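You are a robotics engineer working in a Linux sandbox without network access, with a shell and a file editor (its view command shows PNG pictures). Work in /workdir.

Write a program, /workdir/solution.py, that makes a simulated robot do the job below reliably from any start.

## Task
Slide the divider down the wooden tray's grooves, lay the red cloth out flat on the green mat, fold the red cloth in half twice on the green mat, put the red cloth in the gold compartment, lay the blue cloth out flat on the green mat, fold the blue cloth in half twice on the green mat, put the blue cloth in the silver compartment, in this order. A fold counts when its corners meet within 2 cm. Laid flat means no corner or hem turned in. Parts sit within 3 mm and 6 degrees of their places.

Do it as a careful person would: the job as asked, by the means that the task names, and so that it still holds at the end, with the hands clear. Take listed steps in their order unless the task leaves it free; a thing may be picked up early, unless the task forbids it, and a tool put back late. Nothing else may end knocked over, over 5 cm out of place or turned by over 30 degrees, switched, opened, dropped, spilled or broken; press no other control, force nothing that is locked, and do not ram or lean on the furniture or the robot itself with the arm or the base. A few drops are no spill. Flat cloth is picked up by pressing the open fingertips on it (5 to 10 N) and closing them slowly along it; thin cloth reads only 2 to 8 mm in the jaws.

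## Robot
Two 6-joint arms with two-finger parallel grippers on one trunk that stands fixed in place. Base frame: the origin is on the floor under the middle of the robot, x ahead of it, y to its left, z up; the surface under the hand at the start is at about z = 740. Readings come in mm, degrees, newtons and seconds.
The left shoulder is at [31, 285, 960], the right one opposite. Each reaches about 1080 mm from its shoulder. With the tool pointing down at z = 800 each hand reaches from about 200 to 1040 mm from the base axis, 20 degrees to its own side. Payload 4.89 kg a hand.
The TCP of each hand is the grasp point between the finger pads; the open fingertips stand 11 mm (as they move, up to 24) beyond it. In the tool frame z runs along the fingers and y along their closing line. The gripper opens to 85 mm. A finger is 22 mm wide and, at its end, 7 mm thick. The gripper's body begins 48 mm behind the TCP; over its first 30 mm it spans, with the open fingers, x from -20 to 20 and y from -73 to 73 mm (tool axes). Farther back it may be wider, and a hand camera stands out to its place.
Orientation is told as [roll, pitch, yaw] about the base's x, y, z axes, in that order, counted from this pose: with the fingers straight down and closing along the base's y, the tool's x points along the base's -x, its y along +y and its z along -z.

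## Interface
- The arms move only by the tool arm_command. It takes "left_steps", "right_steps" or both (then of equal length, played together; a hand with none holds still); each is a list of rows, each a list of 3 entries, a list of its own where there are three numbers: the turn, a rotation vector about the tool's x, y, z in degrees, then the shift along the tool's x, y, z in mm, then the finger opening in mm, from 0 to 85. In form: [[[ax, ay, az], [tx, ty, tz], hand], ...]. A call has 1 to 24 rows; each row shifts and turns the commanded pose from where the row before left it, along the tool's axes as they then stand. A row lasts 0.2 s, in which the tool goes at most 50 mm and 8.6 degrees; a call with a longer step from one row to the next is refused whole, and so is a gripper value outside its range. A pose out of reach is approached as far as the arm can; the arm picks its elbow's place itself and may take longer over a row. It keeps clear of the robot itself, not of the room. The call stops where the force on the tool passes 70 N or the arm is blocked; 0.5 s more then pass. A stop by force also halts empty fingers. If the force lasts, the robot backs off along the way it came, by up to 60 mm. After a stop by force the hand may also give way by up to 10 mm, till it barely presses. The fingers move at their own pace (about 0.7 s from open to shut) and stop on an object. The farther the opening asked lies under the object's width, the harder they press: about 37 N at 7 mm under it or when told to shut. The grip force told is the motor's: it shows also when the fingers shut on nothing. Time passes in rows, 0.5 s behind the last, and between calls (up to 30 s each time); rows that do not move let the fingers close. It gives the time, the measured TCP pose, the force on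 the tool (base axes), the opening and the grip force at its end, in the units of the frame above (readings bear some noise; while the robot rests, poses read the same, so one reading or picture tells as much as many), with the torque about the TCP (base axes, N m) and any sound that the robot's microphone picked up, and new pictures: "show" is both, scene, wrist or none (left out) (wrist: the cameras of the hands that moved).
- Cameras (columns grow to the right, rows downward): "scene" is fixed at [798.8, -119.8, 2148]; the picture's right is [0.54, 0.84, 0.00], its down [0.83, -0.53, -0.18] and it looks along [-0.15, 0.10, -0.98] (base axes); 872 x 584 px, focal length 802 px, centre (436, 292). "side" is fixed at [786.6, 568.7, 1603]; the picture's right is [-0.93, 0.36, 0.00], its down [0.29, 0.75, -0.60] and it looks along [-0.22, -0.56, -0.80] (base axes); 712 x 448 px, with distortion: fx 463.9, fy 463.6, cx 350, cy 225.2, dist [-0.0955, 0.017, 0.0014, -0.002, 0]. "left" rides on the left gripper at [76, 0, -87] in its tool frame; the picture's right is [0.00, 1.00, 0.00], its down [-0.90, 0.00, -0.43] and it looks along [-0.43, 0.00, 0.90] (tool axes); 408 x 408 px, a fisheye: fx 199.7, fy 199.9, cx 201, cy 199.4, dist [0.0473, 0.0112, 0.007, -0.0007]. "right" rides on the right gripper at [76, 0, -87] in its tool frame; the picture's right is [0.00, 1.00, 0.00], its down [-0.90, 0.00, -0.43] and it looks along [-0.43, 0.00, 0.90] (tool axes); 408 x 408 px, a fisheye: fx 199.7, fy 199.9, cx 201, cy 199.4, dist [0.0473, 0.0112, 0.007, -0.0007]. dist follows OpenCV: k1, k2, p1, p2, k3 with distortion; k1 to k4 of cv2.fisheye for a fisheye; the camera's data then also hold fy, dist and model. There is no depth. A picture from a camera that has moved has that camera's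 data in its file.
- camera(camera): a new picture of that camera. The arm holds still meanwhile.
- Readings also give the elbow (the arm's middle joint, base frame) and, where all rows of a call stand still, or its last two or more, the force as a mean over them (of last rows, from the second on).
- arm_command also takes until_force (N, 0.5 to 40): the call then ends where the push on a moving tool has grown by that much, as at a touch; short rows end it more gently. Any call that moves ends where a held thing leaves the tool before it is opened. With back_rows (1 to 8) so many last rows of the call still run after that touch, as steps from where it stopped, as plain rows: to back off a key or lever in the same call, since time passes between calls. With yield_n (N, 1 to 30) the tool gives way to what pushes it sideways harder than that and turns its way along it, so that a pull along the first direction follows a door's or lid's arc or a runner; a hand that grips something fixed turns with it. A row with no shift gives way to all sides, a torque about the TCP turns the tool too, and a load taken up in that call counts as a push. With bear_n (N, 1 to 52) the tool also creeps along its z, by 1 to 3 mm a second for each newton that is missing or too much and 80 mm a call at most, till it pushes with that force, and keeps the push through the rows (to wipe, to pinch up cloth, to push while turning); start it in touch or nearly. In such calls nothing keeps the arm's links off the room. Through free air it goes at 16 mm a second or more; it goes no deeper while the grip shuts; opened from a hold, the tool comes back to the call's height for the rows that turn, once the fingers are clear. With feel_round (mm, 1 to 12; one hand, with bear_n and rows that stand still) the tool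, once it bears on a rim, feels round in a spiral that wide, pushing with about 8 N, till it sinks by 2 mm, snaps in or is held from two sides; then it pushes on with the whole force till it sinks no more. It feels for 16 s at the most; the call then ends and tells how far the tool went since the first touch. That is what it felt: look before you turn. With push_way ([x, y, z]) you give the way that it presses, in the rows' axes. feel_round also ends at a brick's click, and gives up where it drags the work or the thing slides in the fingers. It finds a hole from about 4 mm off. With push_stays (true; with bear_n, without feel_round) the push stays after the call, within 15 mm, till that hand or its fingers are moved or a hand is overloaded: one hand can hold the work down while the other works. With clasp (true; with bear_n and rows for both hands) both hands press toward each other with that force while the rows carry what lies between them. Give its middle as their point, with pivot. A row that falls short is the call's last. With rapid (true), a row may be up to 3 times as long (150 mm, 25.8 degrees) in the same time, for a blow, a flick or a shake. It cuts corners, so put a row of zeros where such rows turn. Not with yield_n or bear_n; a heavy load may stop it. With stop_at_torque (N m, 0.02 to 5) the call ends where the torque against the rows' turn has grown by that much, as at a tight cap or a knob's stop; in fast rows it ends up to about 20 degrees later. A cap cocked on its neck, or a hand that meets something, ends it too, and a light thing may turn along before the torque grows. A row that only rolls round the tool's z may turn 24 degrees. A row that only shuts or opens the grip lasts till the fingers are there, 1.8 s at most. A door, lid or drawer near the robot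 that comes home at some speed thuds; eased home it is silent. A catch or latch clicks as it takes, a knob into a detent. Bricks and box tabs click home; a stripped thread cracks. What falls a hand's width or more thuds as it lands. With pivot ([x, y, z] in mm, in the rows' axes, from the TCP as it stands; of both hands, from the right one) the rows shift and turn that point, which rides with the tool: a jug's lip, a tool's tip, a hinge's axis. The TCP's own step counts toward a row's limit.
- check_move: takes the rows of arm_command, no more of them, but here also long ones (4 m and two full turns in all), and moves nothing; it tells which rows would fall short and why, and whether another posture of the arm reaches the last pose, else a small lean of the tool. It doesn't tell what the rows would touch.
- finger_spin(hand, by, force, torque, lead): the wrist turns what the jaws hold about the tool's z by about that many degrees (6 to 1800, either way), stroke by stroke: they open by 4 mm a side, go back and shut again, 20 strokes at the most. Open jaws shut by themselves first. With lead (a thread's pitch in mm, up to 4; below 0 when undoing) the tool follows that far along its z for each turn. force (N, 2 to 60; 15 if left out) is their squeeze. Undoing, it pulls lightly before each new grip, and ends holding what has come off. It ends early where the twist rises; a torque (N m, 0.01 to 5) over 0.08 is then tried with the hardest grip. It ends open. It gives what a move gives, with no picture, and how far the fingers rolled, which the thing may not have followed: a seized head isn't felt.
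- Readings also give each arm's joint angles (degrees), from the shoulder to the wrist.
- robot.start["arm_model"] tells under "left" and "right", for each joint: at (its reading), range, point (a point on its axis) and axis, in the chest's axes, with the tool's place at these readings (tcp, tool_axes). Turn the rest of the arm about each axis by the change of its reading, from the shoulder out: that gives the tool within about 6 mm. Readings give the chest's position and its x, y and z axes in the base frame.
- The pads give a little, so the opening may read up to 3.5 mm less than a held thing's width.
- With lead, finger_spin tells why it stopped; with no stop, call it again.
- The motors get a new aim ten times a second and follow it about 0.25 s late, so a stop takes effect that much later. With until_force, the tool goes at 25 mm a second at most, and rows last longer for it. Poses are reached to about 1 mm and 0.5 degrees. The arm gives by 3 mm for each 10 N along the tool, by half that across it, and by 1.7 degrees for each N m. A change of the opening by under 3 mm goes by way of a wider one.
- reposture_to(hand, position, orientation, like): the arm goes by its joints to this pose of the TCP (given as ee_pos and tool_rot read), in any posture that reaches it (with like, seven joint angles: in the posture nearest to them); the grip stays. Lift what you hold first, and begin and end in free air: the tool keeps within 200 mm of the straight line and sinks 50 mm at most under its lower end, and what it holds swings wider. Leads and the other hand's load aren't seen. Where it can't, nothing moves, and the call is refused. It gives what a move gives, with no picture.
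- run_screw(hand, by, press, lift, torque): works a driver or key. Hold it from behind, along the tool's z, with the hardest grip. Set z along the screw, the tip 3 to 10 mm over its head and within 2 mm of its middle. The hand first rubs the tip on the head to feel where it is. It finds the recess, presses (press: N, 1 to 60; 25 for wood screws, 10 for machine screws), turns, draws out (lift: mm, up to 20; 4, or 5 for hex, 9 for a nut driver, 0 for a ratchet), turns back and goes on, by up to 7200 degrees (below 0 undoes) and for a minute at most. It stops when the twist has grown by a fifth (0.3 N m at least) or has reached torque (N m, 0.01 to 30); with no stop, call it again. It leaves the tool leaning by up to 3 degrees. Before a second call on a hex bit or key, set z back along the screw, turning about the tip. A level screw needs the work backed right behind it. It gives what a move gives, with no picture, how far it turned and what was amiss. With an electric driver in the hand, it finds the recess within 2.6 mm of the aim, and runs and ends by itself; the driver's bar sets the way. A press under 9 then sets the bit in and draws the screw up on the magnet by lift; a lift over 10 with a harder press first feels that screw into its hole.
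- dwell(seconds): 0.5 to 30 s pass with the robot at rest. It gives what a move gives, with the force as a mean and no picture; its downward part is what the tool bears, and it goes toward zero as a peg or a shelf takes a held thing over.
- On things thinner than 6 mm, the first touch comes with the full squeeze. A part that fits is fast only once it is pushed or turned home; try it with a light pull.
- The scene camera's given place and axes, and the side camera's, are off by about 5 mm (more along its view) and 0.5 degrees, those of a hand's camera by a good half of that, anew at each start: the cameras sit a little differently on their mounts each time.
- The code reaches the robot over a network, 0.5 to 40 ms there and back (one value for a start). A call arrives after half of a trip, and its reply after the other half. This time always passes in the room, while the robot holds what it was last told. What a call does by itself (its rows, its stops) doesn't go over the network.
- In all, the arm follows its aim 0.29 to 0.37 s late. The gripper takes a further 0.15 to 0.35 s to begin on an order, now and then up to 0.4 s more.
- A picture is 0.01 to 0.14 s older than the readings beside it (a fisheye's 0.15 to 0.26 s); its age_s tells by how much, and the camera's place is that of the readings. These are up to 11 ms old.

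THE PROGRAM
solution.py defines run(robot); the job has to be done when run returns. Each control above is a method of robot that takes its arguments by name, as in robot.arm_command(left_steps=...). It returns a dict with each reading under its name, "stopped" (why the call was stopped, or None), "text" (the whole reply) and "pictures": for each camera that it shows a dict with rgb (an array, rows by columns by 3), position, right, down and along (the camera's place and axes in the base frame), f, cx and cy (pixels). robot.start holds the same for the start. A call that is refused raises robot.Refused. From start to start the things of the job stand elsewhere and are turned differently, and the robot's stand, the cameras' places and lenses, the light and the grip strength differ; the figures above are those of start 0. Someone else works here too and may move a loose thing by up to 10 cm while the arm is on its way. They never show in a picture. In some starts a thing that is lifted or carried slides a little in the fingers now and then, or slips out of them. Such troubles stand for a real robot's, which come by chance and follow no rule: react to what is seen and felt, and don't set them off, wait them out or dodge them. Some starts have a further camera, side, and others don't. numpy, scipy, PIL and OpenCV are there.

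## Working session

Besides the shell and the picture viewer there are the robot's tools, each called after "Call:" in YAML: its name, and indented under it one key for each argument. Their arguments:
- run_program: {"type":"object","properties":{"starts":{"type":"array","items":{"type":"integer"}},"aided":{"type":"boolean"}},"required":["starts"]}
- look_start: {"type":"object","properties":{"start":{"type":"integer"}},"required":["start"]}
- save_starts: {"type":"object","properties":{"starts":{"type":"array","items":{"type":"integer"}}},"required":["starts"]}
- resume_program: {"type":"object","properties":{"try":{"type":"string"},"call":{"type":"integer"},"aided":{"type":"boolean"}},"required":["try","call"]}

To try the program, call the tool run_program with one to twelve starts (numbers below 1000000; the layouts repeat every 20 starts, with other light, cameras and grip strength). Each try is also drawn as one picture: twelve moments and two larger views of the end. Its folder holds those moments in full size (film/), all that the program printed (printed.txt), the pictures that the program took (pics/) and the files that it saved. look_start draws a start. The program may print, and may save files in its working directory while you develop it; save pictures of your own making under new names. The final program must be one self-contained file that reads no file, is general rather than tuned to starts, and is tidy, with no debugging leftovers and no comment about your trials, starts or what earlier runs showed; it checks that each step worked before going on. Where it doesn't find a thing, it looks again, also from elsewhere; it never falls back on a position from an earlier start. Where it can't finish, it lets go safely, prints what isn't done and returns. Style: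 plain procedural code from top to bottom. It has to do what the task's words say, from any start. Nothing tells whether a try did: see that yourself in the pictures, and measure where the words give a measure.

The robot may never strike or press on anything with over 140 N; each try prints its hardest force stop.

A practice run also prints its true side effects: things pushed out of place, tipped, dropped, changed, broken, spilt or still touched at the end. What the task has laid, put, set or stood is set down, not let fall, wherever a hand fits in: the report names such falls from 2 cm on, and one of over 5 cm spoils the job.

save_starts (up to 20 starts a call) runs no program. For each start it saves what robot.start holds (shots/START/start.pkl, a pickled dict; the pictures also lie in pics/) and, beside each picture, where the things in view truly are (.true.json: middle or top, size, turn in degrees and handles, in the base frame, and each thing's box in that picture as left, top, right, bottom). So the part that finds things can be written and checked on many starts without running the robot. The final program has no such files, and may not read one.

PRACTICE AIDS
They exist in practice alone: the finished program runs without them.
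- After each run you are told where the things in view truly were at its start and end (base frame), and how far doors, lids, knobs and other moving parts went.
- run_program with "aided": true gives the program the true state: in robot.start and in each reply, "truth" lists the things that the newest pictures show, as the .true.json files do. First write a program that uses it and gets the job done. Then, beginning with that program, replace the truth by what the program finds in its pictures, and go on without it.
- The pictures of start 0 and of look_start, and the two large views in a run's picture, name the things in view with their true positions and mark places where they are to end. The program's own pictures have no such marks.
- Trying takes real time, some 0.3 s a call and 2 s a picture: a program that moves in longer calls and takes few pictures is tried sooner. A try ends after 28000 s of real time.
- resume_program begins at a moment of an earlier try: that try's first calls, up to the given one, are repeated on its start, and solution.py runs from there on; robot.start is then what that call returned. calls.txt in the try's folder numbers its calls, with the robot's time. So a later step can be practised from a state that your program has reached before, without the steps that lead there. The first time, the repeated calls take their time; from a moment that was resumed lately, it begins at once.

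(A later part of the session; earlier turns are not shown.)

View /workdir/pics/a.png

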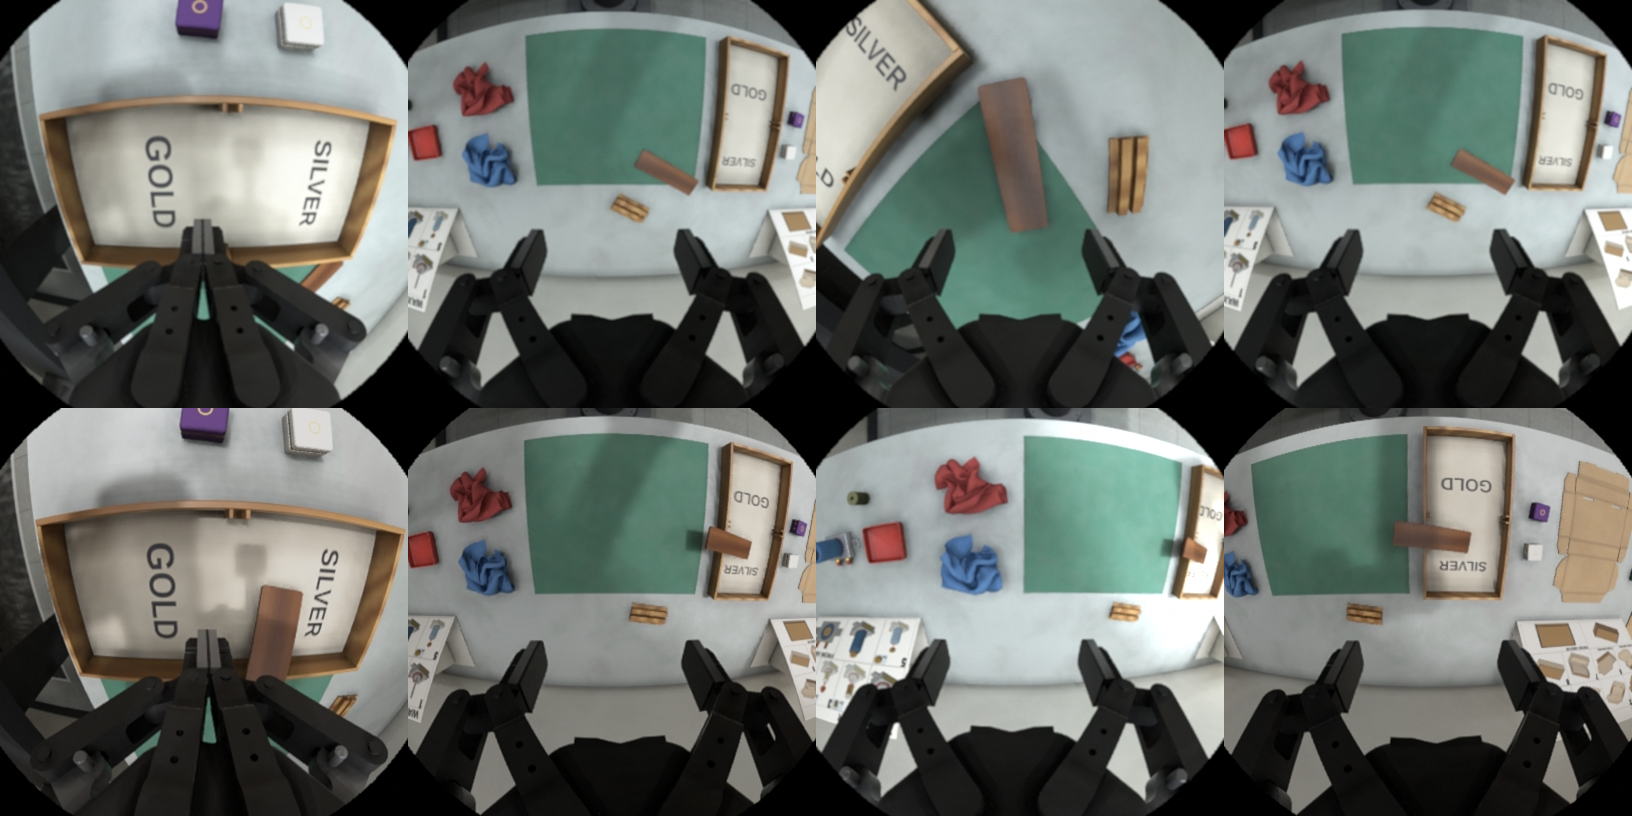

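```bash
cd /workdir/src; ls -la; cat build.sh 2>/dev/null || cat ../build.sh; cat a_base.py dbg.py
```

```text
total 200
drwxr-xr-x 2 agent agent  4096 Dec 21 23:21 .
drwxr-xr-x 9 agent agent  4096 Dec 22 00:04 ..
-rw-r--r-- 1 agent agent 13658 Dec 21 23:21 a_base.py
-rw-r--r-- 1 agent agent 25806 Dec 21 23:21 b_cloth.py
-rw-r--r-- 1 agent agent 22472 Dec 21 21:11 b_cloth_012.py
-rw-r--r-- 1 agent agent 26415 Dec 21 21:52 b_cloth_013.py
-rw-r--r-- 1 agent agent 28432 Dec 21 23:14 b_cloth_014.py
-rw-r--r-- 1 agent agent 25680 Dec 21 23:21 b_cloth_015pre.py
-rw-r--r-- 1 agent agent 13043 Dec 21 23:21 c_tray.py
-rw-r--r-- 1 agent agent  3283 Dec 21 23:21 dbg.py
-rw-r--r-- 1 agent agent   638 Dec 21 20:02 e10.py
-rw-r--r-- 1 agent agent   884 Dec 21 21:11 e13.py
-rw-r--r-- 1 agent agent   974 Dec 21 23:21 e15.py
-rw-r--r-- 1 agent agent  1595 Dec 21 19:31 e9.py
-rw-r--r-- 1 agent agent   956 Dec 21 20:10 z_run.py
#!/bin/bash
cd /workdir/src && cat a_base.py dbg.py "$@" > ../solution.py && python3 -m py_compile ../solution.py && echo built
import re

import cv2
import numpy as np
from scipy.ndimage import gaussian_filter1d
from scipy.spatial.transform import Rotation
import time, pickle, traceback  #dbg

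HANDS = ('left', 'right')
SIDE = {'left': 1, 'right': -1}
FINGERS_DOWN = np.diag([-1.0, 1.0, -1.0])
TIP = 25.0                      # fingertips beyond the TCP, fingers nearly shut
HALF_FINGER = 11.0
CAMERA_PLACE = np.array([76.0, 0.0, -87.0])
CAMERA_TILT = 25.5
TABLE = 740.0                   # until it has been felt
AHEAD = np.array([650.0, 0.0])

state = {}


def log(*a):  #dbg
    with open('log.txt', 'a') as f:  #dbg
        print('%6.1f' % state['reply']['clock'], *[short(x) for x in a], file=f)  #dbg


# ---------------------------------------------------------------- geometry

def unit(v):
    return np.asarray(v, float) / np.linalg.norm(v)


def across(v):
    return np.array([-v[1], v[0]])


def at(xy, z):
    return np.array([xy[0], xy[1], z], float)


def heading(degrees):
    return np.array([np.cos(np.radians(degrees)), np.sin(np.radians(degrees))])


def angle_of(v):
    return np.degrees(np.arctan2(v[1], v[0]))


def wrap(degrees, period=360.0, middle=0.0):
    return (degrees - middle + period / 2) % period - period / 2 + middle


def distance(a, b):
    return float(np.linalg.norm(np.asarray(a) - np.asarray(b)))


def tilted(axis, degrees):
    """Turn about a level axis."""
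    return Rotation.from_rotvec(np.radians(degrees) * at(axis, 0)).as_matrix()


def yawed(degrees):
    return Rotation.from_euler('z', degrees, degrees=True).as_matrix()


def turned(v, degrees):
    return yawed(degrees)[:2, :2] @ v


def down(yaw):
    """Tool axes with the fingers pointing down."""
    return yawed(yaw) @ FINGERS_DOWN


def fit_line(points):
    """A point, the direction and the largest deviation of the best line."""
    middle = points.mean(0)
    way = np.linalg.svd(points - middle, full_matrices=False)[2][0]
    if way @ (points[-1] - points[0]) < 0:
        way = -way
    return middle, way, np.abs((points - middle) @ across(way)).max()


def crossing(a, b):
    return a[0] + np.linalg.solve(np.c_[a[1], -b[1]], b[0] - a[0])[0] * a[1]


def area(outline):
    x, y = outline.T
    return 0.5 * np.sum(x * np.roll(y, -1) - y * np.roll(x, -1))


def bounding_box(points):
    """Middle, direction of the long sides, length and width."""
    middle, (a, b), turn = cv2.minAreaRect(points.astype(np.float32))
    return np.array(middle), heading(turn if a >= b else turn + 90), max(a, b), min(a, b)


# ---------------------------------------------------------------- moving

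def measured(hand):
    reply = state['reply']
    turn = Rotation.from_euler('xyz', reply[hand + '_tool_rot'], degrees=True).as_matrix()
    return np.array(reply[hand + '_ee_pos'], float), turn @ FINGERS_DOWN


def place_of(hand):
    return state['aim'][hand][0]


def axes_of(hand):
    return state['aim'][hand][1]


def opening_of(hand):
    return state['reply'][hand + '_opening']


def fill_in(hand, way):
    """A waypoint is (place, axes, opening); None keeps the value before it."""
    last = (*state['aim'][hand], state['grip'][hand])
    full = [last]
    for point in way:
        last = tuple(old if new is None else new for old, new in zip(last, point))
        full.append(last)
    return full


def rows_needed(a, b, step):
    turn = np.degrees(Rotation.from_matrix(a[1].T @ b[1]).magnitude())
    return max(1, int(np.ceil(max(distance(a[0], b[0]) / step, turn / 8.4))))


def rows_between(a, b, count):
    axes = a[1]
    turn = Rotation.from_matrix(axes.T @ b[1]).as_rotvec() / count
    shift = (np.asarray(b[0], float) - a[0]) / count
    rows = []
    for _ in range(count):
        rows.append([np.degrees(turn).tolist(), (axes.T @ shift).tolist(), float(b[2])])
        axes = axes @ Rotation.from_rotvec(turn).as_matrix()
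    return rows


def move(ways, step=48.0, rest=0, **options):
    """Takes the hands together through their waypoints and returns why it stopped, or None."""
    full = {h: fill_in(h, list(way) + [(None, None, None)] * rest) for h, way in ways.items()}
    rows, legs = {h: [] for h in ways}, []
    for leg in range(len(next(iter(full.values()))) - 1):
        count = max(rows_needed(way[leg], way[leg + 1], step) for way in full.values())
        legs += [leg] * count
        for h, way in full.items():
            rows[h] += rows_between(way[leg], way[leg + 1], count)
    t0 = time.time()  #dbg
    for first in range(0, len(legs), 24):
        reply = state['reply'] = state['robot'].arm_command(
            **{h + '_steps': r[first:first + 24] for h, r in rows.items()}, **options)
        if reply['stopped'] or 'out of reach' in reply['text']:
            break
    if reply.get('truth'): state['truth'] = reply['truth']  #dbg
    extra = [l for l in reply['text'].splitlines() if not l.startswith(('left_', 'right_', 'chest', 'clock', 'left joints', 'right joints'))]  #dbg
    log('move', len(legs), 'real %.0f' % (time.time() - t0), *['| %s e%s p%s r%s f%s o%s g%s' % (h[0], np.round(measured(h)[0] - full[h][-1][0]).astype(int).tolist(), np.round(reply[h + '_ee_pos'], 1).tolist(), np.round(reply[h + '_tool_rot']).astype(int).tolist(), np.round(reply[h + '_wrist_force']).astype(int).tolist(), reply[h + '_opening'], round(reply[h + '_gripper_force'])) for h in ways], *(['EXTRA'] + extra if extra else []))  #dbg
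    row = re.search(r'stopped in row (\d+)', reply['text'])
    leg = legs[min(first + int(row.group(1)), len(legs)) - 1] if row else legs[-1]
    for h, way in full.items():
        place, axes, state['grip'][h] = way[leg + 1]
        if reply['stopped'] or 'out of reach' in reply['text']:
            place, axes = measured(h)
        state['aim'][h] = (np.asarray(place, float), axes)
    if 'bear_n' in options:
        state['aim'] = {h: (measured(h)[0], axes_of(h)) for h in HANDS}
    if reply['stopped'] and 'left the tool' in reply['text']:
        move({h: way[leg + 1:] for h, way in full.items()}, step, **options)
        return 'slipped'
    return reply['stopped'] or ('out of reach' if 'out of reach' in reply['text'] else None)


def settle(ways, **options):
    """A move through free air, after which the poses are counted from the measured ones."""
    stopped = move(ways, rest=1, **options)
    state['aim'].update({h: measured(h) for h in ways})
    return stopped


def shifted(hand, xy=(0, 0), z=0.0, opening=None):
    return place_of(hand) + at(xy, z), None, opening


def parked(hand):
    return [520.0, 420.0 * SIDE[hand], 1000.0], down(-45 * SIDE[hand]), None


def other(hand):
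    return 'right' if hand == 'left' else 'left'


def let_go():
    """Sets down whatever the hands hold, opens them and takes them clear."""
    holding = [h for h in HANDS if state['grip'][h] == 0 and opening_of(h) > 0.8]
    if holding:
        move({h: [(at(place_of(h), state['z'] + TIP + 15), None, None)] for h in holding}, step=5, until_force=5)
        move({h: [(None, None, 20)] for h in holding}, rest=1)
    move({h: [(at(place_of(h), max(place_of(h)[2], state['z'] + 200)), None, None), parked(h)] for h in HANDS})


# ---------------------------------------------------------------- pictures

def project(picture, points):
    d = np.asarray(points, float) - picture['position']
    x, y, z = d @ picture['right'], d @ picture['down'], d @ picture['along']
    if picture.get('model') == 'fisheye':
        r = np.maximum(np.hypot(x, y), 1e-9)
        t = np.arctan2(r, z)
        k = picture['dist']
        scale = t * (1 + k[0] * t**2 + k[1] * t**4 + k[2] * t**6 + k[3] * t**8) / r
    else:
        scale = 1 / z
    u = picture['cx'] + picture['f'] * x * scale
    v = picture['cy'] + picture.get('fy', picture['f']) * y * scale
    return np.stack([u, v], -1)


def sample(picture, points):
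    """The picture's colours at a grid of points in the base frame."""
    uv = project(picture, points).astype(np.float32)
    return cv2.remap(picture['rgb'], uv[..., 0], uv[..., 1], cv2.INTER_CUBIC).astype(np.float32)


def plane_view(picture, middle, way, along, aside, height):
    """A level plane this high over the mat, with rows along way and columns across it."""
    xy = middle + along[:, None, None] * way + aside[None, :, None] * across(way)
    return sample(picture, np.dstack([xy, np.full(xy.shape[:2], state['z'] + height)]))


def top_view(picture, middle, half, height):
    """1 mm a pixel, rows along x and columns along y."""
    steps = np.arange(-half, half + 1.0)
    return plane_view(picture, middle, heading(0), steps, steps, height)


def outlines(mask, middle, least):
    """Outlines of the patches in a top view, anticlockwise in steps of 1 mm."""
    mask = cv2.morphologyEx(mask.astype(np.uint8), cv2.MORPH_OPEN, np.ones((3, 3), np.uint8))
    found = []
    for contour in cv2.findContours(mask, cv2.RETR_EXTERNAL, cv2.CHAIN_APPROX_NONE)[0]:
        if cv2.contourArea(contour) < least:
            continue
        points = contour[:, 0, ::-1] - len(mask) // 2 + np.asarray(middle, float)
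        points = gaussian_filter1d(points if area(points) > 0 else points[::-1], 1.2, axis=0, mode='wrap')
        points = np.vstack([points, points[:1]])
        run = np.r_[0, np.cumsum(np.linalg.norm(np.diff(points, axis=0), axis=1))]
        steps = np.arange(0, run[-1])
        found.append(np.c_[np.interp(steps, run, points[:, 0]), np.interp(steps, run, points[:, 1])])
    return found


def coloured(picture, view, colour):
    """Where a view shows this colour."""
    r, g, b = cv2.split(cv2.GaussianBlur(view, (0, 0), 0.8) * picture['balance'])
    total = r + g + b + 25
    if colour == 'red':
        return (r - np.maximum(g, b) > 0.13 * total) & (g - b < 0.25 * (r - g))
    if colour == 'blue':
        return (b - g > 0.035 * total) & (b - r > 0.11 * total)
    if colour == 'green':
        return (g - b > 0.015 * total) & (g - r > 0.07 * total)
    return (r - b > np.maximum(0.06 * total, 11)) & (g - b > 0.25 * (r - g)) & (r - g > 0.015 * total)


def tool_frame(picture):
    sin, cos = np.sin(np.radians(CAMERA_TILT)), np.cos(np.radians(CAMERA_TILT))
    x = -cos * picture['down'] - sin * picture['along']
    z = -sin * picture['down'] + cos * picture['along']
    axes = np.column_stack([x, picture['right'], z])
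    return picture['position'] - axes @ CAMERA_PLACE, axes


def snap(camera):
    reply = state['robot'].camera(camera=camera)
    if reply.get('truth'): state['truth'] = reply['truth']  #dbg
    picture = dict(reply['pictures'][camera])
    for key in ('position', 'right', 'down', 'along'):
        picture[key] = np.array(picture[key], float)
    pixels = picture['rgb'].reshape(-1, 3).astype(np.float32)
    bright = pixels.max(1)
    pale = pixels[(bright > 80) & (bright < 250) & (bright - pixels.min(1) < 0.22 * bright)]
    white = np.median(pale, 0) if len(pale) > 500 else np.ones(3)
    picture['balance'] = (white.mean() / white).astype(np.float32)
    if camera in state['mount']:
        picture['position'] += tool_frame(picture)[1] @ state['mount'][camera]
    return picture


def view_from(hand, xy, height, yaw=0.0):
    move({hand: [(at(xy, state['z'] + height), down(yaw), 85)], other(hand): [parked(other(hand))]}, rest=2)
    return snap(hand)


def search(finder, *what):
    """Looks over the table from one place after another until the finder has an answer."""
    for hand, y in (('left', 0), ('right', -200), ('left', 250), ('scene', 0)):
        if hand == 'scene':
            move({h: [parked(h)] for h in HANDS})
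        picture = snap(hand) if hand == 'scene' else view_from(hand, AHEAD + [45, y], 350)
        found = finder(picture, *what)
        save(picture, 'search_' + finder.__name__)  #dbg
        log('SEARCH', finder.__name__, hand, y, found if found is None or len(found) < 5 else found.mean(0))  #dbg
        if found is not None:
            return found
    return None


def mount_error(picture):
    """How far a hand camera sits off its given place, judged by where it sees the open fingertips."""
    place, axes = tool_frame(picture)
    steps = np.arange(-12, 12.1, 0.2)
    normals, offsets = [], []
    for sign in (1, -1):
        tip = np.array([9.1, sign * 46.0, 9.6])
        y, z = np.meshgrid(tip[1] + steps, tip[2] + steps)
        grey = sample(picture, place + np.stack([np.full_like(y, tip[0]), y, z], -1) @ axes.T)[..., 1]
        finger, ground = np.percentile(grey[:30], 15), np.median(grey[-10:])
        dark = grey < 0.4 * finger + 0.6 * ground
        wide = np.nonzero(dark.sum(1) > 17)[0]
        if ground < finger + 25 or not len(wide) or not 20 < wide.max() < len(steps) - 12:
            return None
        seen = tip + [0, steps[dark[wide.max() - 8]].mean(), steps[wide.max()]]
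        ray = unit(seen - CAMERA_PLACE)
        normals.append(np.eye(3) - np.outer(ray, ray))
        offsets.append(normals[-1] @ (tip - CAMERA_PLACE))
    error = np.linalg.lstsq(np.vstack(normals), np.concatenate(offsets), rcond=None)[0]
    return error if np.linalg.norm(error) < 10 else None


def calibrate(hand):
    """Holds the open fingers over the plain mat to find the hand camera's true place."""
    for yaw in (-45, -90, 0):
        error = mount_error(view_from(hand, state['mat'], 110, yaw * SIDE[hand]))
        log('MOUNT', hand, error)  #dbg
        if error is not None:
            state['mount'][hand] = error
            return


def begin(robot):
    state.update(robot=robot, reply=robot.start, z=TABLE, mount={}, dice=np.random.default_rng(0))
    state['aim'] = {h: measured(h) for h in HANDS}
    state['grip'] = {h: 85.0 for h in HANDS}
    state['truth'] = robot.start.get('truth') or []  #dbg


IDS = {(530.2, 182.0): 0, (530.0, 182.6): 1, (558.9, 203.3): 2, (680.9, 247.4): 3, (683.3, 234.6): 4, (526.0, 194.1): 5, (579.3, 181.5): 6, (397.5, 591.0): 7, (559.1, 234.7): 8, (583.7, 130.8): 9, (514.0, 223.3): 10, (542.5, 141.5): 11}  #dbg
def which(robot):  #dbg
    p = robot.start['left_ee_pos']  #dbg
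    return IDS[min(IDS, key=lambda k: abs(k[0] - p[0]) + abs(k[1] - p[1]))]  #dbg
def truth(name):  #dbg
    return next((t for t in state['truth'] if t['name'] == name), None)  #dbg
def keep(picture, xy, colour, outline, tag, marks=()):  #dbg
    n = state['n'] = state.get('n', 0) + 1  #dbg
    t = truth(colour + ' cloth')  #dbg
    pickle.dump(dict(pic=picture, xy=xy, colour=colour, truth=t, tag=tag), open('v%02d.pkl' % n, 'wb'))  #dbg
    im = top_view(picture, xy, 280, 2)[:, :, ::-1].astype(np.uint8).copy()  #dbg
    for q in marks:  #dbg
        cv2.circle(im, tuple(int(v) for v in (q - xy + 280)[::-1]), 6, (0, 255, 255), 1)  #dbg
    cv2.putText(im, '%s %s' % (tag, '%.0f' % (t['top_z'] - 741) if t else ''), (100, 92), 0, 1.0, (0, 255, 255), 2)  #dbg
    cv2.imwrite('v%02d.png' % n, im)  #dbg
    log('LOOK', n, tag, *(['area', area(outline), 'box', np.array(bounding_box(outline)[2:]), 'mid', bounding_box(outline)[0]] if outline is not None else []), *(['top', t['top_z']] if t else []))  #dbg
def film(hands, tag):  #dbg
    for h in hands:  #dbg
        pic = snap(h)  #dbg
        im = cv2.resize(pic['rgb'][140:270, 136:266, ::-1], (200, 200), interpolation=cv2.INTER_CUBIC)  #dbg
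        im = (255 * (im / 255.0) ** 0.7).astype(np.uint8)  #dbg
        cv2.putText(im, '%s %s %.1f' % (h[0], tag, opening_of(h)), (2, 12), 0, 0.45, (0, 255, 255), 1)  #dbg
        n = state['c'] = state.get('c', 0) + 1  #dbg
        cv2.imwrite('c%02d_%s_%s.png' % (n, tag, h), im)  #dbg
def short(x):  #dbg
    if isinstance(x, (tuple, list)): return [short(y) for y in x]  #dbg
    return np.round(x, 3 if np.abs(x).max() <= 1 else 1).tolist() if isinstance(x, (np.ndarray, float, np.floating)) else x  #dbg
def save(picture, tag):  #dbg
    n = state['s'] = state.get('s', 0) + 1  #dbg
    pickle.dump(dict(pic=picture, z=state['z'], truth=state['truth']), open('s%02d_%s.pkl' % (n, tag), 'wb'))  #dbg
def variant(name, *choices):  #dbg
    if 'rng' not in state: state['rng'] = np.random.default_rng(int(abs(sum(state['robot'].start['left_ee_pos']) + sum(state['robot'].start['right_ee_pos'])) * 1000))  #dbg
    c = choices[state['rng'].integers(len(choices))]  #dbg
    log('VARIANT', name, c)  #dbg
    return c  #dbg
def budget():  #dbg
    if state['reply']['clock'] > BUDGET: raise RuntimeError('budget')  #dbg
BUDGET = 480  #dbg
def peek(xy, direction, lean=32):  #dbg
    axes = tilted(across(heading(direction)), lean) @ down(direction - 180)  #dbg
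    move({'left': [tip_pose(xy + heading(direction) * 12, 45 if lean > 20 else 70, axes, 85)], 'right': [parked('right')]}, rest=1)  #dbg
    pic = snap('left'); n = state['n']  #dbg
    u, v = project(pic, at(xy, state['z'] + 8)).astype(int)  #dbg
    im = cv2.resize(np.pad(pic['rgb'], ((120, 120), (120, 120), (0, 0)))[v + 40:v + 160, u + 40:u + 200, ::-1], None, fx=3, fy=3, interpolation=cv2.INTER_CUBIC)  #dbg
    cv2.imwrite('p%02d.png' % n, im)  #dbg
    move({'left': [shifted('left', z=80)]})  #dbg
```

```bash
cd /workdir/src; sed -n 1,420p b_cloth.py
```

```text
# ---------------------------------------------------------------- seeing cloth

CLOTH = 254.0                   # side of a cloth
PINCH = 28.0                    # opening from which a ridge is gathered
MAT_HALF = np.array([175.0, 195.0])
STEEPEST = 0.4                  # least share of y in the line between the two hands


def nearest_patch(picture, colour, xy, half, height, within):
    patches = outlines(coloured(picture, top_view(picture, xy, half, height), colour), xy, 5000)
    patches = [patch for patch in patches if distance(patch.mean(0), xy) < within]
    return min(patches, key=lambda patch: distance(patch.mean(0), xy), default=None)


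def cloth_in(picture, colour):
    outline = nearest_patch(picture, colour, state['mat'], 550, 15, 440)
    return None if outline is None else outline.mean(0)


def look_at_cloth(colour, xy, height=195.0, thickness=2.0, tag=''):
    """The outline of the cloth round xy, or None."""
    picture = view_from('left' if xy[1] > 150 else 'right', xy + [55, 0], height)
    outline = nearest_patch(picture, colour, xy, 280, thickness, 120)
    keep(picture, xy, colour, outline, tag)  #dbg
    return outline


def find_cloth(colour, tag=''):
    """The cloth's outline, on the mat or wherever else it lies; or None."""
    outline = look_at_cloth(colour, state['mat'], tag=tag)
    for _ in range(3):
        rough = search(cloth_in, colour) if outline is None else None
        if rough is None:
            break
        outline = look_at_cloth(colour, rough, 170, tag='pile')
    return outline


def straight_run(outline, start, sign):
    """Index of the point up to which the outline runs straight on from a corner."""
    count = len(outline)
    length = 12
    while length < min(300, count // 2):
        part = outline[(start + sign * np.arange(3, length + 4)) % count]
        if np.abs((part - part[0]) @ across(unit(part[-1] - part[0]))).max() > 2.5 + 0.025 * length:
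            break
        length += 4
    part = outline[(start + sign * np.arange(3, length)) % count]
    aside = across(unit(part[max(5, len(part) - 25)] - part[0]))
    reach = (part - part[0]) @ unit(part[-1] - part[0]) - 3 * np.abs((part - part[0]) @ aside)
    return (start + sign * (3 + np.argmax(reach))) % count


def find_corners(outline):
    """The outline's corners; the lower the doubt, the more one looks like a corner of the cloth itself."""
    count = len(outline)
    before, after = outline - np.roll(outline, 12, 0), np.roll(outline, -12, 0) - outline
    bend = wrap(angle_of(after.T) - angle_of(before.T))
    corners = []
    for i in range(count):
        if bend[i] < min(40, bend.max()) or bend[i] < bend[np.arange(i - 10, i + 11) % count].max():
            continue
        a = fit_line(outline[np.arange(i - 26, i - 3) % count])
        b = fit_line(outline[np.arange(i + 4, i + 27) % count])
        inner = 180 - wrap(angle_of(b[1]) - angle_of(a[1]))
        tip = crossing(a, b) if 35 < inner < 145 else outline[i]
        blunt = distance(tip, outline[i])
        tip = tip if blunt <= 5 else outline[i]
        ends = [outline[straight_run(outline, i, sign)] for sign in (-1, 1)]
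        shortest = min(distance(end, tip) for end in ends)
        doubt = (abs(inner - 90) / 12 + max(0, blunt - 2) / 1.5 + max(0, a[2] + b[2] - 1.2)
                 - min(shortest, 100) / 50)
        corners.append(dict(index=i, tip=tip, ends=ends, ways=[-a[1], b[1]], into=unit(b[1] - a[1]), doubt=doubt))
    return corners


def four_corners(outline):
    """Corners of a roughly four-sided outline, anticlockwise, and how far each side strays from straight."""
    middle, way, _, _ = bounding_box(outline)
    ends = [np.argmax((outline - middle) @ turned(way, 45 + 90 * k)) for k in range(4)]
    sides = [np.roll(outline, -a, 0)[:(b - a) % len(outline) + 1] for a, b in zip(ends, ends[1:] + ends[:1])]
    if min(len(side) for side in sides) < 50:
        return outline[ends], np.full(4, 99.0)
    lines = [fit_line(side[6:-6]) for side in sides]
    corners = np.array([crossing(lines[k - 1], lines[k]) for k in range(4)])
    return corners, np.array([line[2] for line in lines])


def side_middles(corners):
    return (corners + np.roll(corners, -1, 0)) / 2


def measures(outline):
    """Width and length of a four-sided outline, its worst flaw and how far it is out of square, all in mm."""
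    corners, strays = four_corners(outline)
    middles = side_middles(corners)
    width, length = sorted([distance(middles[0], middles[2]), distance(middles[1], middles[3])])
    blunt = [np.linalg.norm(outline - corner, axis=1).min() - 3 for corner in corners]
    askew = abs(distance(corners[0], corners[2]) - distance(corners[1], corners[3]))
    log('MEASURES', width, length, 'stray', strays, 'blunt', np.array(blunt) + 3, 'askew', askew, 'sides', np.linalg.norm(corners - np.roll(corners, -1, 0), axis=1))  #dbg
    return width, length, max(*strays, *blunt), askew


def nearest(outline, xy):
    return outline[np.argmin(np.linalg.norm(outline - xy, axis=1))]


def unevenness(outline):
    """How far a spread cloth falls short of its full square, in mm; a blunt corner weighs more than a wrinkle."""
    if coverage(outline) < 0.88:
        return np.inf
    corners, strays = four_corners(outline)
    blunt = [distance(corner, nearest(outline, corner)) for corner in corners]
    spans = [distance(*(nearest(outline, corners[i] + (corners[j] - corners[i]) * share)
                        for i, j in ((k, k + 1), (k - 1, k - 2)))) for k in (0, 1) for share in (0.13, 0.5, 0.87)]
    askew = abs(distance(corners[0], corners[2]) - distance(corners[1], corners[3]))
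    log('UNEVEN', 'blunt', np.array(blunt), 'stray', strays, 'short', CLOTH - 3 - np.array(spans), 'askew', askew)  #dbg
    return max(1.4 * max(blunt), 1.3 * max(strays), CLOTH - 3 - min(spans), askew / 2)


def edge_ahead(outline, xy, way):
    """Where a finger that goes from xy along way leaves the cloth."""
    track = (outline - xy)[np.abs((outline - xy) @ across(way)) < HALF_FINGER] @ way
    return xy + way * np.percentile(track[track > 0], 75)


def coverage(outline):
    return area(outline) / CLOTH**2


def on_mat(outline):
    return (np.abs(outline - state['mat']) < MAT_HALF).all()


def is_halved(outline):
    width, length, flaw, askew = measures(outline)
    return 116 < width < 131 and 240 < length < 262 and flaw < 11 and askew < 16


def is_quartered(outline):
    width, length, flaw, askew = measures(outline)
    return 105 < width and length < 145 and flaw < 14 and askew < 22


# ---------------------------------------------------------------- gripping cloth

def tip_pose(xy, height, axes, opening):
    """Waypoint with the fingertips this high over the mat."""
    return at(xy, state['z'] + height) - axes[:, 2] * TIP, axes, opening


def tip_of(hand):
    return (place_of(hand) + axes_of(hand)[:, 2] * TIP)[:2]


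def bear(hands, force, **options):
    return move({h: [(None, None, None)] * 2 for h in hands}, bear_n=force, **options)


def lift_off(hands):
    move({h: [shifted(h, z=15), shifted(h, z=100)] for h in hands})


def touch(spots, opening, force):
    """Sets the fingertips down on spots, given as {hand: (xy, axes)}, and presses. True once they all bear."""
    if settle({h: [tip_pose(xy - axes[:2, 2] * 60, 110, axes, opening), tip_pose(xy, 45, axes, opening)]
               for h, (xy, axes) in spots.items()}):
        lift_off(spots)
        return False
    if not move({h: [tip_pose(xy, height, axes, opening) for height in (12, 4)] for h, (xy, axes) in spots.items()}):
        for _ in range(4):
            bear(spots, force)
            if min(state['reply'][h + '_wrist_force'][2] for h in spots) > 0.5 * force:
                return True
    lift_off(spots)
    return False


def holds(hands, least=0.8):
    return all(state['grip'][h] == 0 and opening_of(h) > least for h in hands)


def pinch(spots, opening, force=7, pinned=(0, 0)):
    """Gathers a ridge of cloth between the fingers. The finger on the side of pinned stays where it is."""
    if not touch(spots, opening, force):
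        state['missed'] += [xy for xy, _ in spots.values()]
        log('PINCH', 'no touch')  #dbg
        return False
    stages = [*np.linspace(opening, 12, round(opening / 5.5) - 1)[1:], 0]
    move({h: [shifted(h, np.multiply(pinned, (opening - stage) / 2), opening=stage) for stage in stages]
          for h in spots}, rest=1, bear_n=force)
    if max(opening_of(h) for h in spots) > 3.2:
        move({h: [shifted(h, z=3)] for h in spots}, rest=3)
    log('PINCH', [opening_of(h) for h in spots], [round(state['reply'][h + '_gripper_force']) for h in spots])  #dbg
    state['missed'] += [spots[h][0] for h in spots if not holds([h])]
    return holds(spots)


def iron_out(hands, opening, outward=(0, 0), pull=0.0):
    """Lets go of ridges by smoothing them down, then draws the cloth outward by pull."""
    hands = [h for h in hands if state['grip'][h] == 0]
    if hands:
        bear(hands, 4)
        move({h: [shifted(h, np.multiply(outward, stage / 2), opening=stage) for stage in np.linspace(0, opening, 7)[1:]]
              + [shifted(h, np.multiply(outward, opening / 2 + pull))] for h in hands}, step=7, rest=1, bear_n=4)
        lift_off(hands)


def misses_near(xy):
    return sum(distance(xy, spot) < 40 for spot in state['missed'])


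def left_first(a, b):
    return (a, b) if a[1] > b[1] else (b, a)


def side_by_side(a, b, leans=None, tilt=0.0):
    """Spots for both hands, closing across the line from b to a and leaning apart where they are close."""
    along = unit(a - b)
    if leans is None:
        leans = [np.clip((135 - distance(a, b)) / 4, 0, 18)] * 2
    turn = angle_of(along) - 90
    return {h: (xy, tilted(along, tilt) @ tilted(across(along), lean * SIDE[h]) @ down(turn - 90 * SIDE[h]))
            for h, xy, lean in zip(HANDS, (a, b), leans)}, turn


def carry(spots, stations, **options):
    """Moves both hands as a pair. A station is: middle, height, turn of the pair, span, tilt."""
    first_turn = angle_of(spots['left'][0] - spots['right'][0]) - 90
    ways = {h: [] for h in HANDS}
    for middle, height, turn, span, tilt in stations:
        along = heading(90 + turn)
        for h in HANDS:
            axes = tilted(along, tilt) @ yawed(turn - first_turn) @ spots[h][1]
            ways[h].append(tip_pose(middle + SIDE[h] * along * span / 2, height, axes, None))
    return move(ways, **options)


def slide(a, b, shift, turn=0.0):
    """Presses on two points of the cloth and slides it over the mat."""
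    spots, _ = side_by_side(*left_first(a, b))
    if touch(spots, 4, 5):
        arms = {h: place_of(h)[:2] - (a + b) / 2 for h in HANDS}
        move({h: [(place_of(h) + at(shift * part + turned(arm, turn * part) * (1 + part / 80) - arm, 0),
                   yawed(turn * part) @ axes_of(h), None) for part in (1 / 3, 2 / 3, 1)] for h, arm in arms.items()},
             step=9, rest=1, bear_n=5)
        lift_off(HANDS)


# ---------------------------------------------------------------- laying flat

def room_at(xy):
    """Distance from the tray's walls and its divider."""
    middle, way = state['tray']
    x, y = np.abs([(xy - middle) @ way, (xy - middle) @ across(way)])
    beyond = np.array([x, y]) - np.array(TRAY) / 2
    return np.linalg.norm(np.maximum(beyond, 0)) if beyond.max() > 0 else min(x, -beyond.max() - WALL)


def best_grip(outline, corners):
    """Where one hand should take the cloth, and the way into the cloth from there."""
    middle = outline.mean(0)
    grips = [(c['tip'] + c['into'] * (28 + 10 * min(misses_near(c['tip']), 3)), c['into'],
              c['doubt'] - distance(c['tip'], middle) / 60 + 2 * misses_near(c['tip'])) for c in corners]
    grips += [(point + unit(middle - point) * 28, unit(middle - point), 6 + 2 * misses_near(point))
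              for point in outline[::25]]
    return min(grips, key=lambda grip: grip[2] + 5 * max(0, 50 - room_at(grip[0]))
               + 6 * (distance(grip[0], state['dropped']) < 70) + state['dice'].uniform(0, state['tries'] / 2))[:2]


def shake_out(xy, into):
    """Hangs the cloth from one point, shakes it and draws it out across the mat."""
    hand = 'left' if xy[1] > state['mat'][1] else 'right'
    misses = misses_near(xy)
    yaw = wrap(angle_of(into) + 90 * (1 + misses % 2), 180, -30 * SIDE[hand])
    opening = PINCH + 4 + (8 * min(misses, 3) if room_at(xy) > 70 else 0)
    move({hand: [tip_pose(xy, 140, down(yaw), opening)], other(hand): [parked(other(hand))]})
    if not pinch({hand: (xy, down(yaw))}, opening):
        return iron_out([hand], opening)
    way = unit([1, SIDE[hand]])
    turn = wrap(angle_of(-way) - angle_of(into))
    if abs(yaw + turn + 30 * SIDE[hand]) > 130:
        turn -= 180 * np.sign(turn)
    high, start, end = state['mat'] - way * 90, state['mat'] - way * 165, state['mat'] + way * 150
    axes = down(yaw + turn)
    move({hand: [tip_pose(xy, 140, down(yaw), 0), tip_pose((xy + high) / 2, 320, down(yaw + turn / 2), 0),
                 tip_pose(high, 370, axes, 0)]})
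    if holds([hand]):
        move({hand: [shifted(hand, z=40), shifted(hand, z=-30)] * 2 + [shifted(hand)]}, step=150, rapid=True)
    move({hand: [tip_pose(start, 320, axes, 0), tip_pose(end - way * 30, 26, axes, 0), tip_pose(end, 8, axes, 0)]},
         step=40)
    iron_out([hand], opening + 6)
    state.update(missed=[], dropped=end)


def best_hem(outline, corners):
    """The most promising piece of hem for two hands: its ends, the left one first, and the way into the cloth."""
    best, best_score = None, 0
    for corner in corners:
        for k in (0, 1):
            ends = [(corner['ends'][k], None)]
            ends += [(c['tip'], c) for c in corners if c is not corner and c['doubt'] < 2.5
                     and (c['index'] - corner['index']) * (2 * k - 1) % len(outline) < 1.2 * CLOTH]
            for end, second in ends:
                length = distance(end, corner['tip'])
                if corner['doubt'] > 1.5 + 3 * (coverage(outline) > 0.7) or not 105 < length < 1.05 * CLOTH:
                    continue
                along = unit(end - corner['tip'])
                steep = abs(along[1]) < STEEPEST
                if along @ corner['ways'][k] < 0.8 or (second and -along @ second['ways'][1 - k] < 0.8):
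                    continue
                if (steep and coverage(outline) < 0.5) or min(room_at(end), room_at(corner['tip'])) < 30:
                    continue
                score = (length / 60 - corner['doubt'] + 3 * (coverage(outline) > 0.7) - 1.2 * steep
                         + (0.5 - second['doubt'] + np.clip((length - 200) / 12, 0, 4.2) if second else 0)
                         - 3.5 * (misses_near(end) + misses_near(corner['tip']))
                         + state['dice'].uniform(-1, 1) * state['tries'] / 10)
                if score > best_score:
                    pair = left_first(corner['tip'], end if second else end - along * 6)
                    best, best_score = (*pair, across(along) * (2 * k - 1)), score
    return best


def bring_round(outline, turn):
    """Turns the cloth where it lies and slides it to the middle of the mat."""
    middle, along = outline.mean(0), heading(90 - turn / 2)
    aside = np.abs((outline - middle) @ across(along))
    a, b = (outline[np.argmax((outline - middle) @ way - 2 * aside)] - way * 26 for way in (along, -along))
    log('ROUND', turn)  #dbg
    if distance(a, b) > 75:
        slide(a, b, state['mat'] - (a + b) / 2 - turned(bounding_box(outline)[0] - (a + b) / 2, turn), turn)


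def lay_by_hem(a, b, inward):
    """Hangs the cloth from a hem with both hands and draws it down onto the mat. Returns the way it was drawn."""
    along = unit(a - b)
    opening = PINCH + 7 * min(2, misses_near(a) + misses_near(b))
    inset = inward * (8 + opening / 2)
    spots, turn = side_by_side(a + inset - along * 14, b + inset + along * 14)
    if not pinch(spots, opening):
        return iron_out(HANDS, opening)
    middle, span = (a + b) / 2 + inset, distance(a, b) - 29
    way = -turned(inward, -turn)
    hang = CLOTH - opening - 8
    end = state['mat'] + way * (CLOTH / 2 - opening + (35 if span > 0.75 * CLOTH else -8))
    start = end - way * (hang + 85)
    high = state['mat'] - way * 80
    top = hang + (25 if span > 0.75 * CLOTH else 75)
    carry(spots, [(middle, 40, turn, span, 0), (middle, 110, turn, span, 0),
                  ((middle + high) / 2, top, turn / 2, span, 0), (high, top, 0, span, 0)], rest=1)
    if distance(a, b) < CLOTH - 8 and holds(HANDS):
        carry(spots, [(high, top, 0, 1.1 * CLOTH, 0)], until_force=3)
        span = distance(tip_of('left'), tip_of('right')) - 4
        log('SPAN', span, 'from', distance(a, b) - 29)  #dbg
    carry(spots, [(start, top, 0, span, 0), (start, hang + 18, 0, span, 0), (start + way * 45, hang - 5, 0, span, 0),
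                  (end - way * 20, 45, 0, span, 0), (end + way * 8, 24, 0, span, 0)], step=35, rest=1)
    carry(spots, [(end - way * 8, 6, 0, span, 0)], step=10)
    iron_out(HANDS, opening, way, variant('pull', 0, 12))
    state.update(missed=[], dropped=end)
    return way


def smooth(outline, drawn):
    """Draws the cloth back by the two corners that trailed, which rolls out the hem that led."""
    corners, strays = four_corners(outline)
    k = np.argmin(side_middles(corners) @ drawn)
    a, b = corners[k], corners[(k + 1) % 4]
    along, inward = unit(b - a), across(unit(b - a))
    length = min(75, MAT_HALF[0] - 8 - max(abs(corner[0] - state['mat'][0]) for corner in (a, b)))
    if coverage(outline) < 0.78 or strays[k] > 10 or length < 20:
        return False
    log('SMOOTH', length)  #dbg
    slide(a + inward * 10 + along * 14, b + inward * 10 - along * 14, -inward * length)
    return True


def lay_flat(colour):
    """Works the cloth until it lies flat on the mat; returns its outline, or None."""
    state.update(missed=[], dropped=np.zeros(2))
    drawn, allowed = None, 8.0
    for state['tries'] in range(40):
        budget()  #dbg
        outline = find_cloth(colour, tag='it%d' % state['tries'])
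        if outline is None:
            return None
        flaw = unevenness(outline)
        log('FLAW', 99 if flaw > 99 else flaw, coverage(outline))  #dbg
        if drawn is not None and flaw > 5 and smooth(outline, drawn):
            drawn = None
        elif flaw < allowed:
            if on_mat(outline):
                return outline
            drawn = bring_round(outline, -wrap(angle_of(bounding_box(outline)[1]), 90))
        else:
            allowed = min(allowed + 1.0 * (flaw < 40), 13)
            corners = find_corners(outline)
            hem = best_hem(outline, corners) if distance(outline.mean(0), state['mat']) < 160 else None
            log('HEM', hem)  #dbg
            if hem is None:
                drawn = shake_out(*best_grip(outline, corners))
            elif abs(hem[2][0]) < STEEPEST:
                drawn = bring_round(outline, wrap(45 * np.sign(hem[2][1]) - angle_of(hem[2])))
            else:
                drawn = lay_by_hem(*hem)
    return None


# ---------------------------------------------------------------- folding and putting away

def let_slide_off(way, length):
    """Opens the slanting fingers a little and draws them out from under the end of the cloth."""
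    move({h: [(None, None, 14), (None, None, 14), shifted(h, way * length, 6), shifted(h, way * (length + 23), 40),
              shifted(h, way * (length + 23), 110)] for h in HANDS})


def fold_once(outline):
    """Lifts the cloth by its middle line so that both halves hang, and lays it down aslant."""
    opening = variant('opening1', 34, 44)
```

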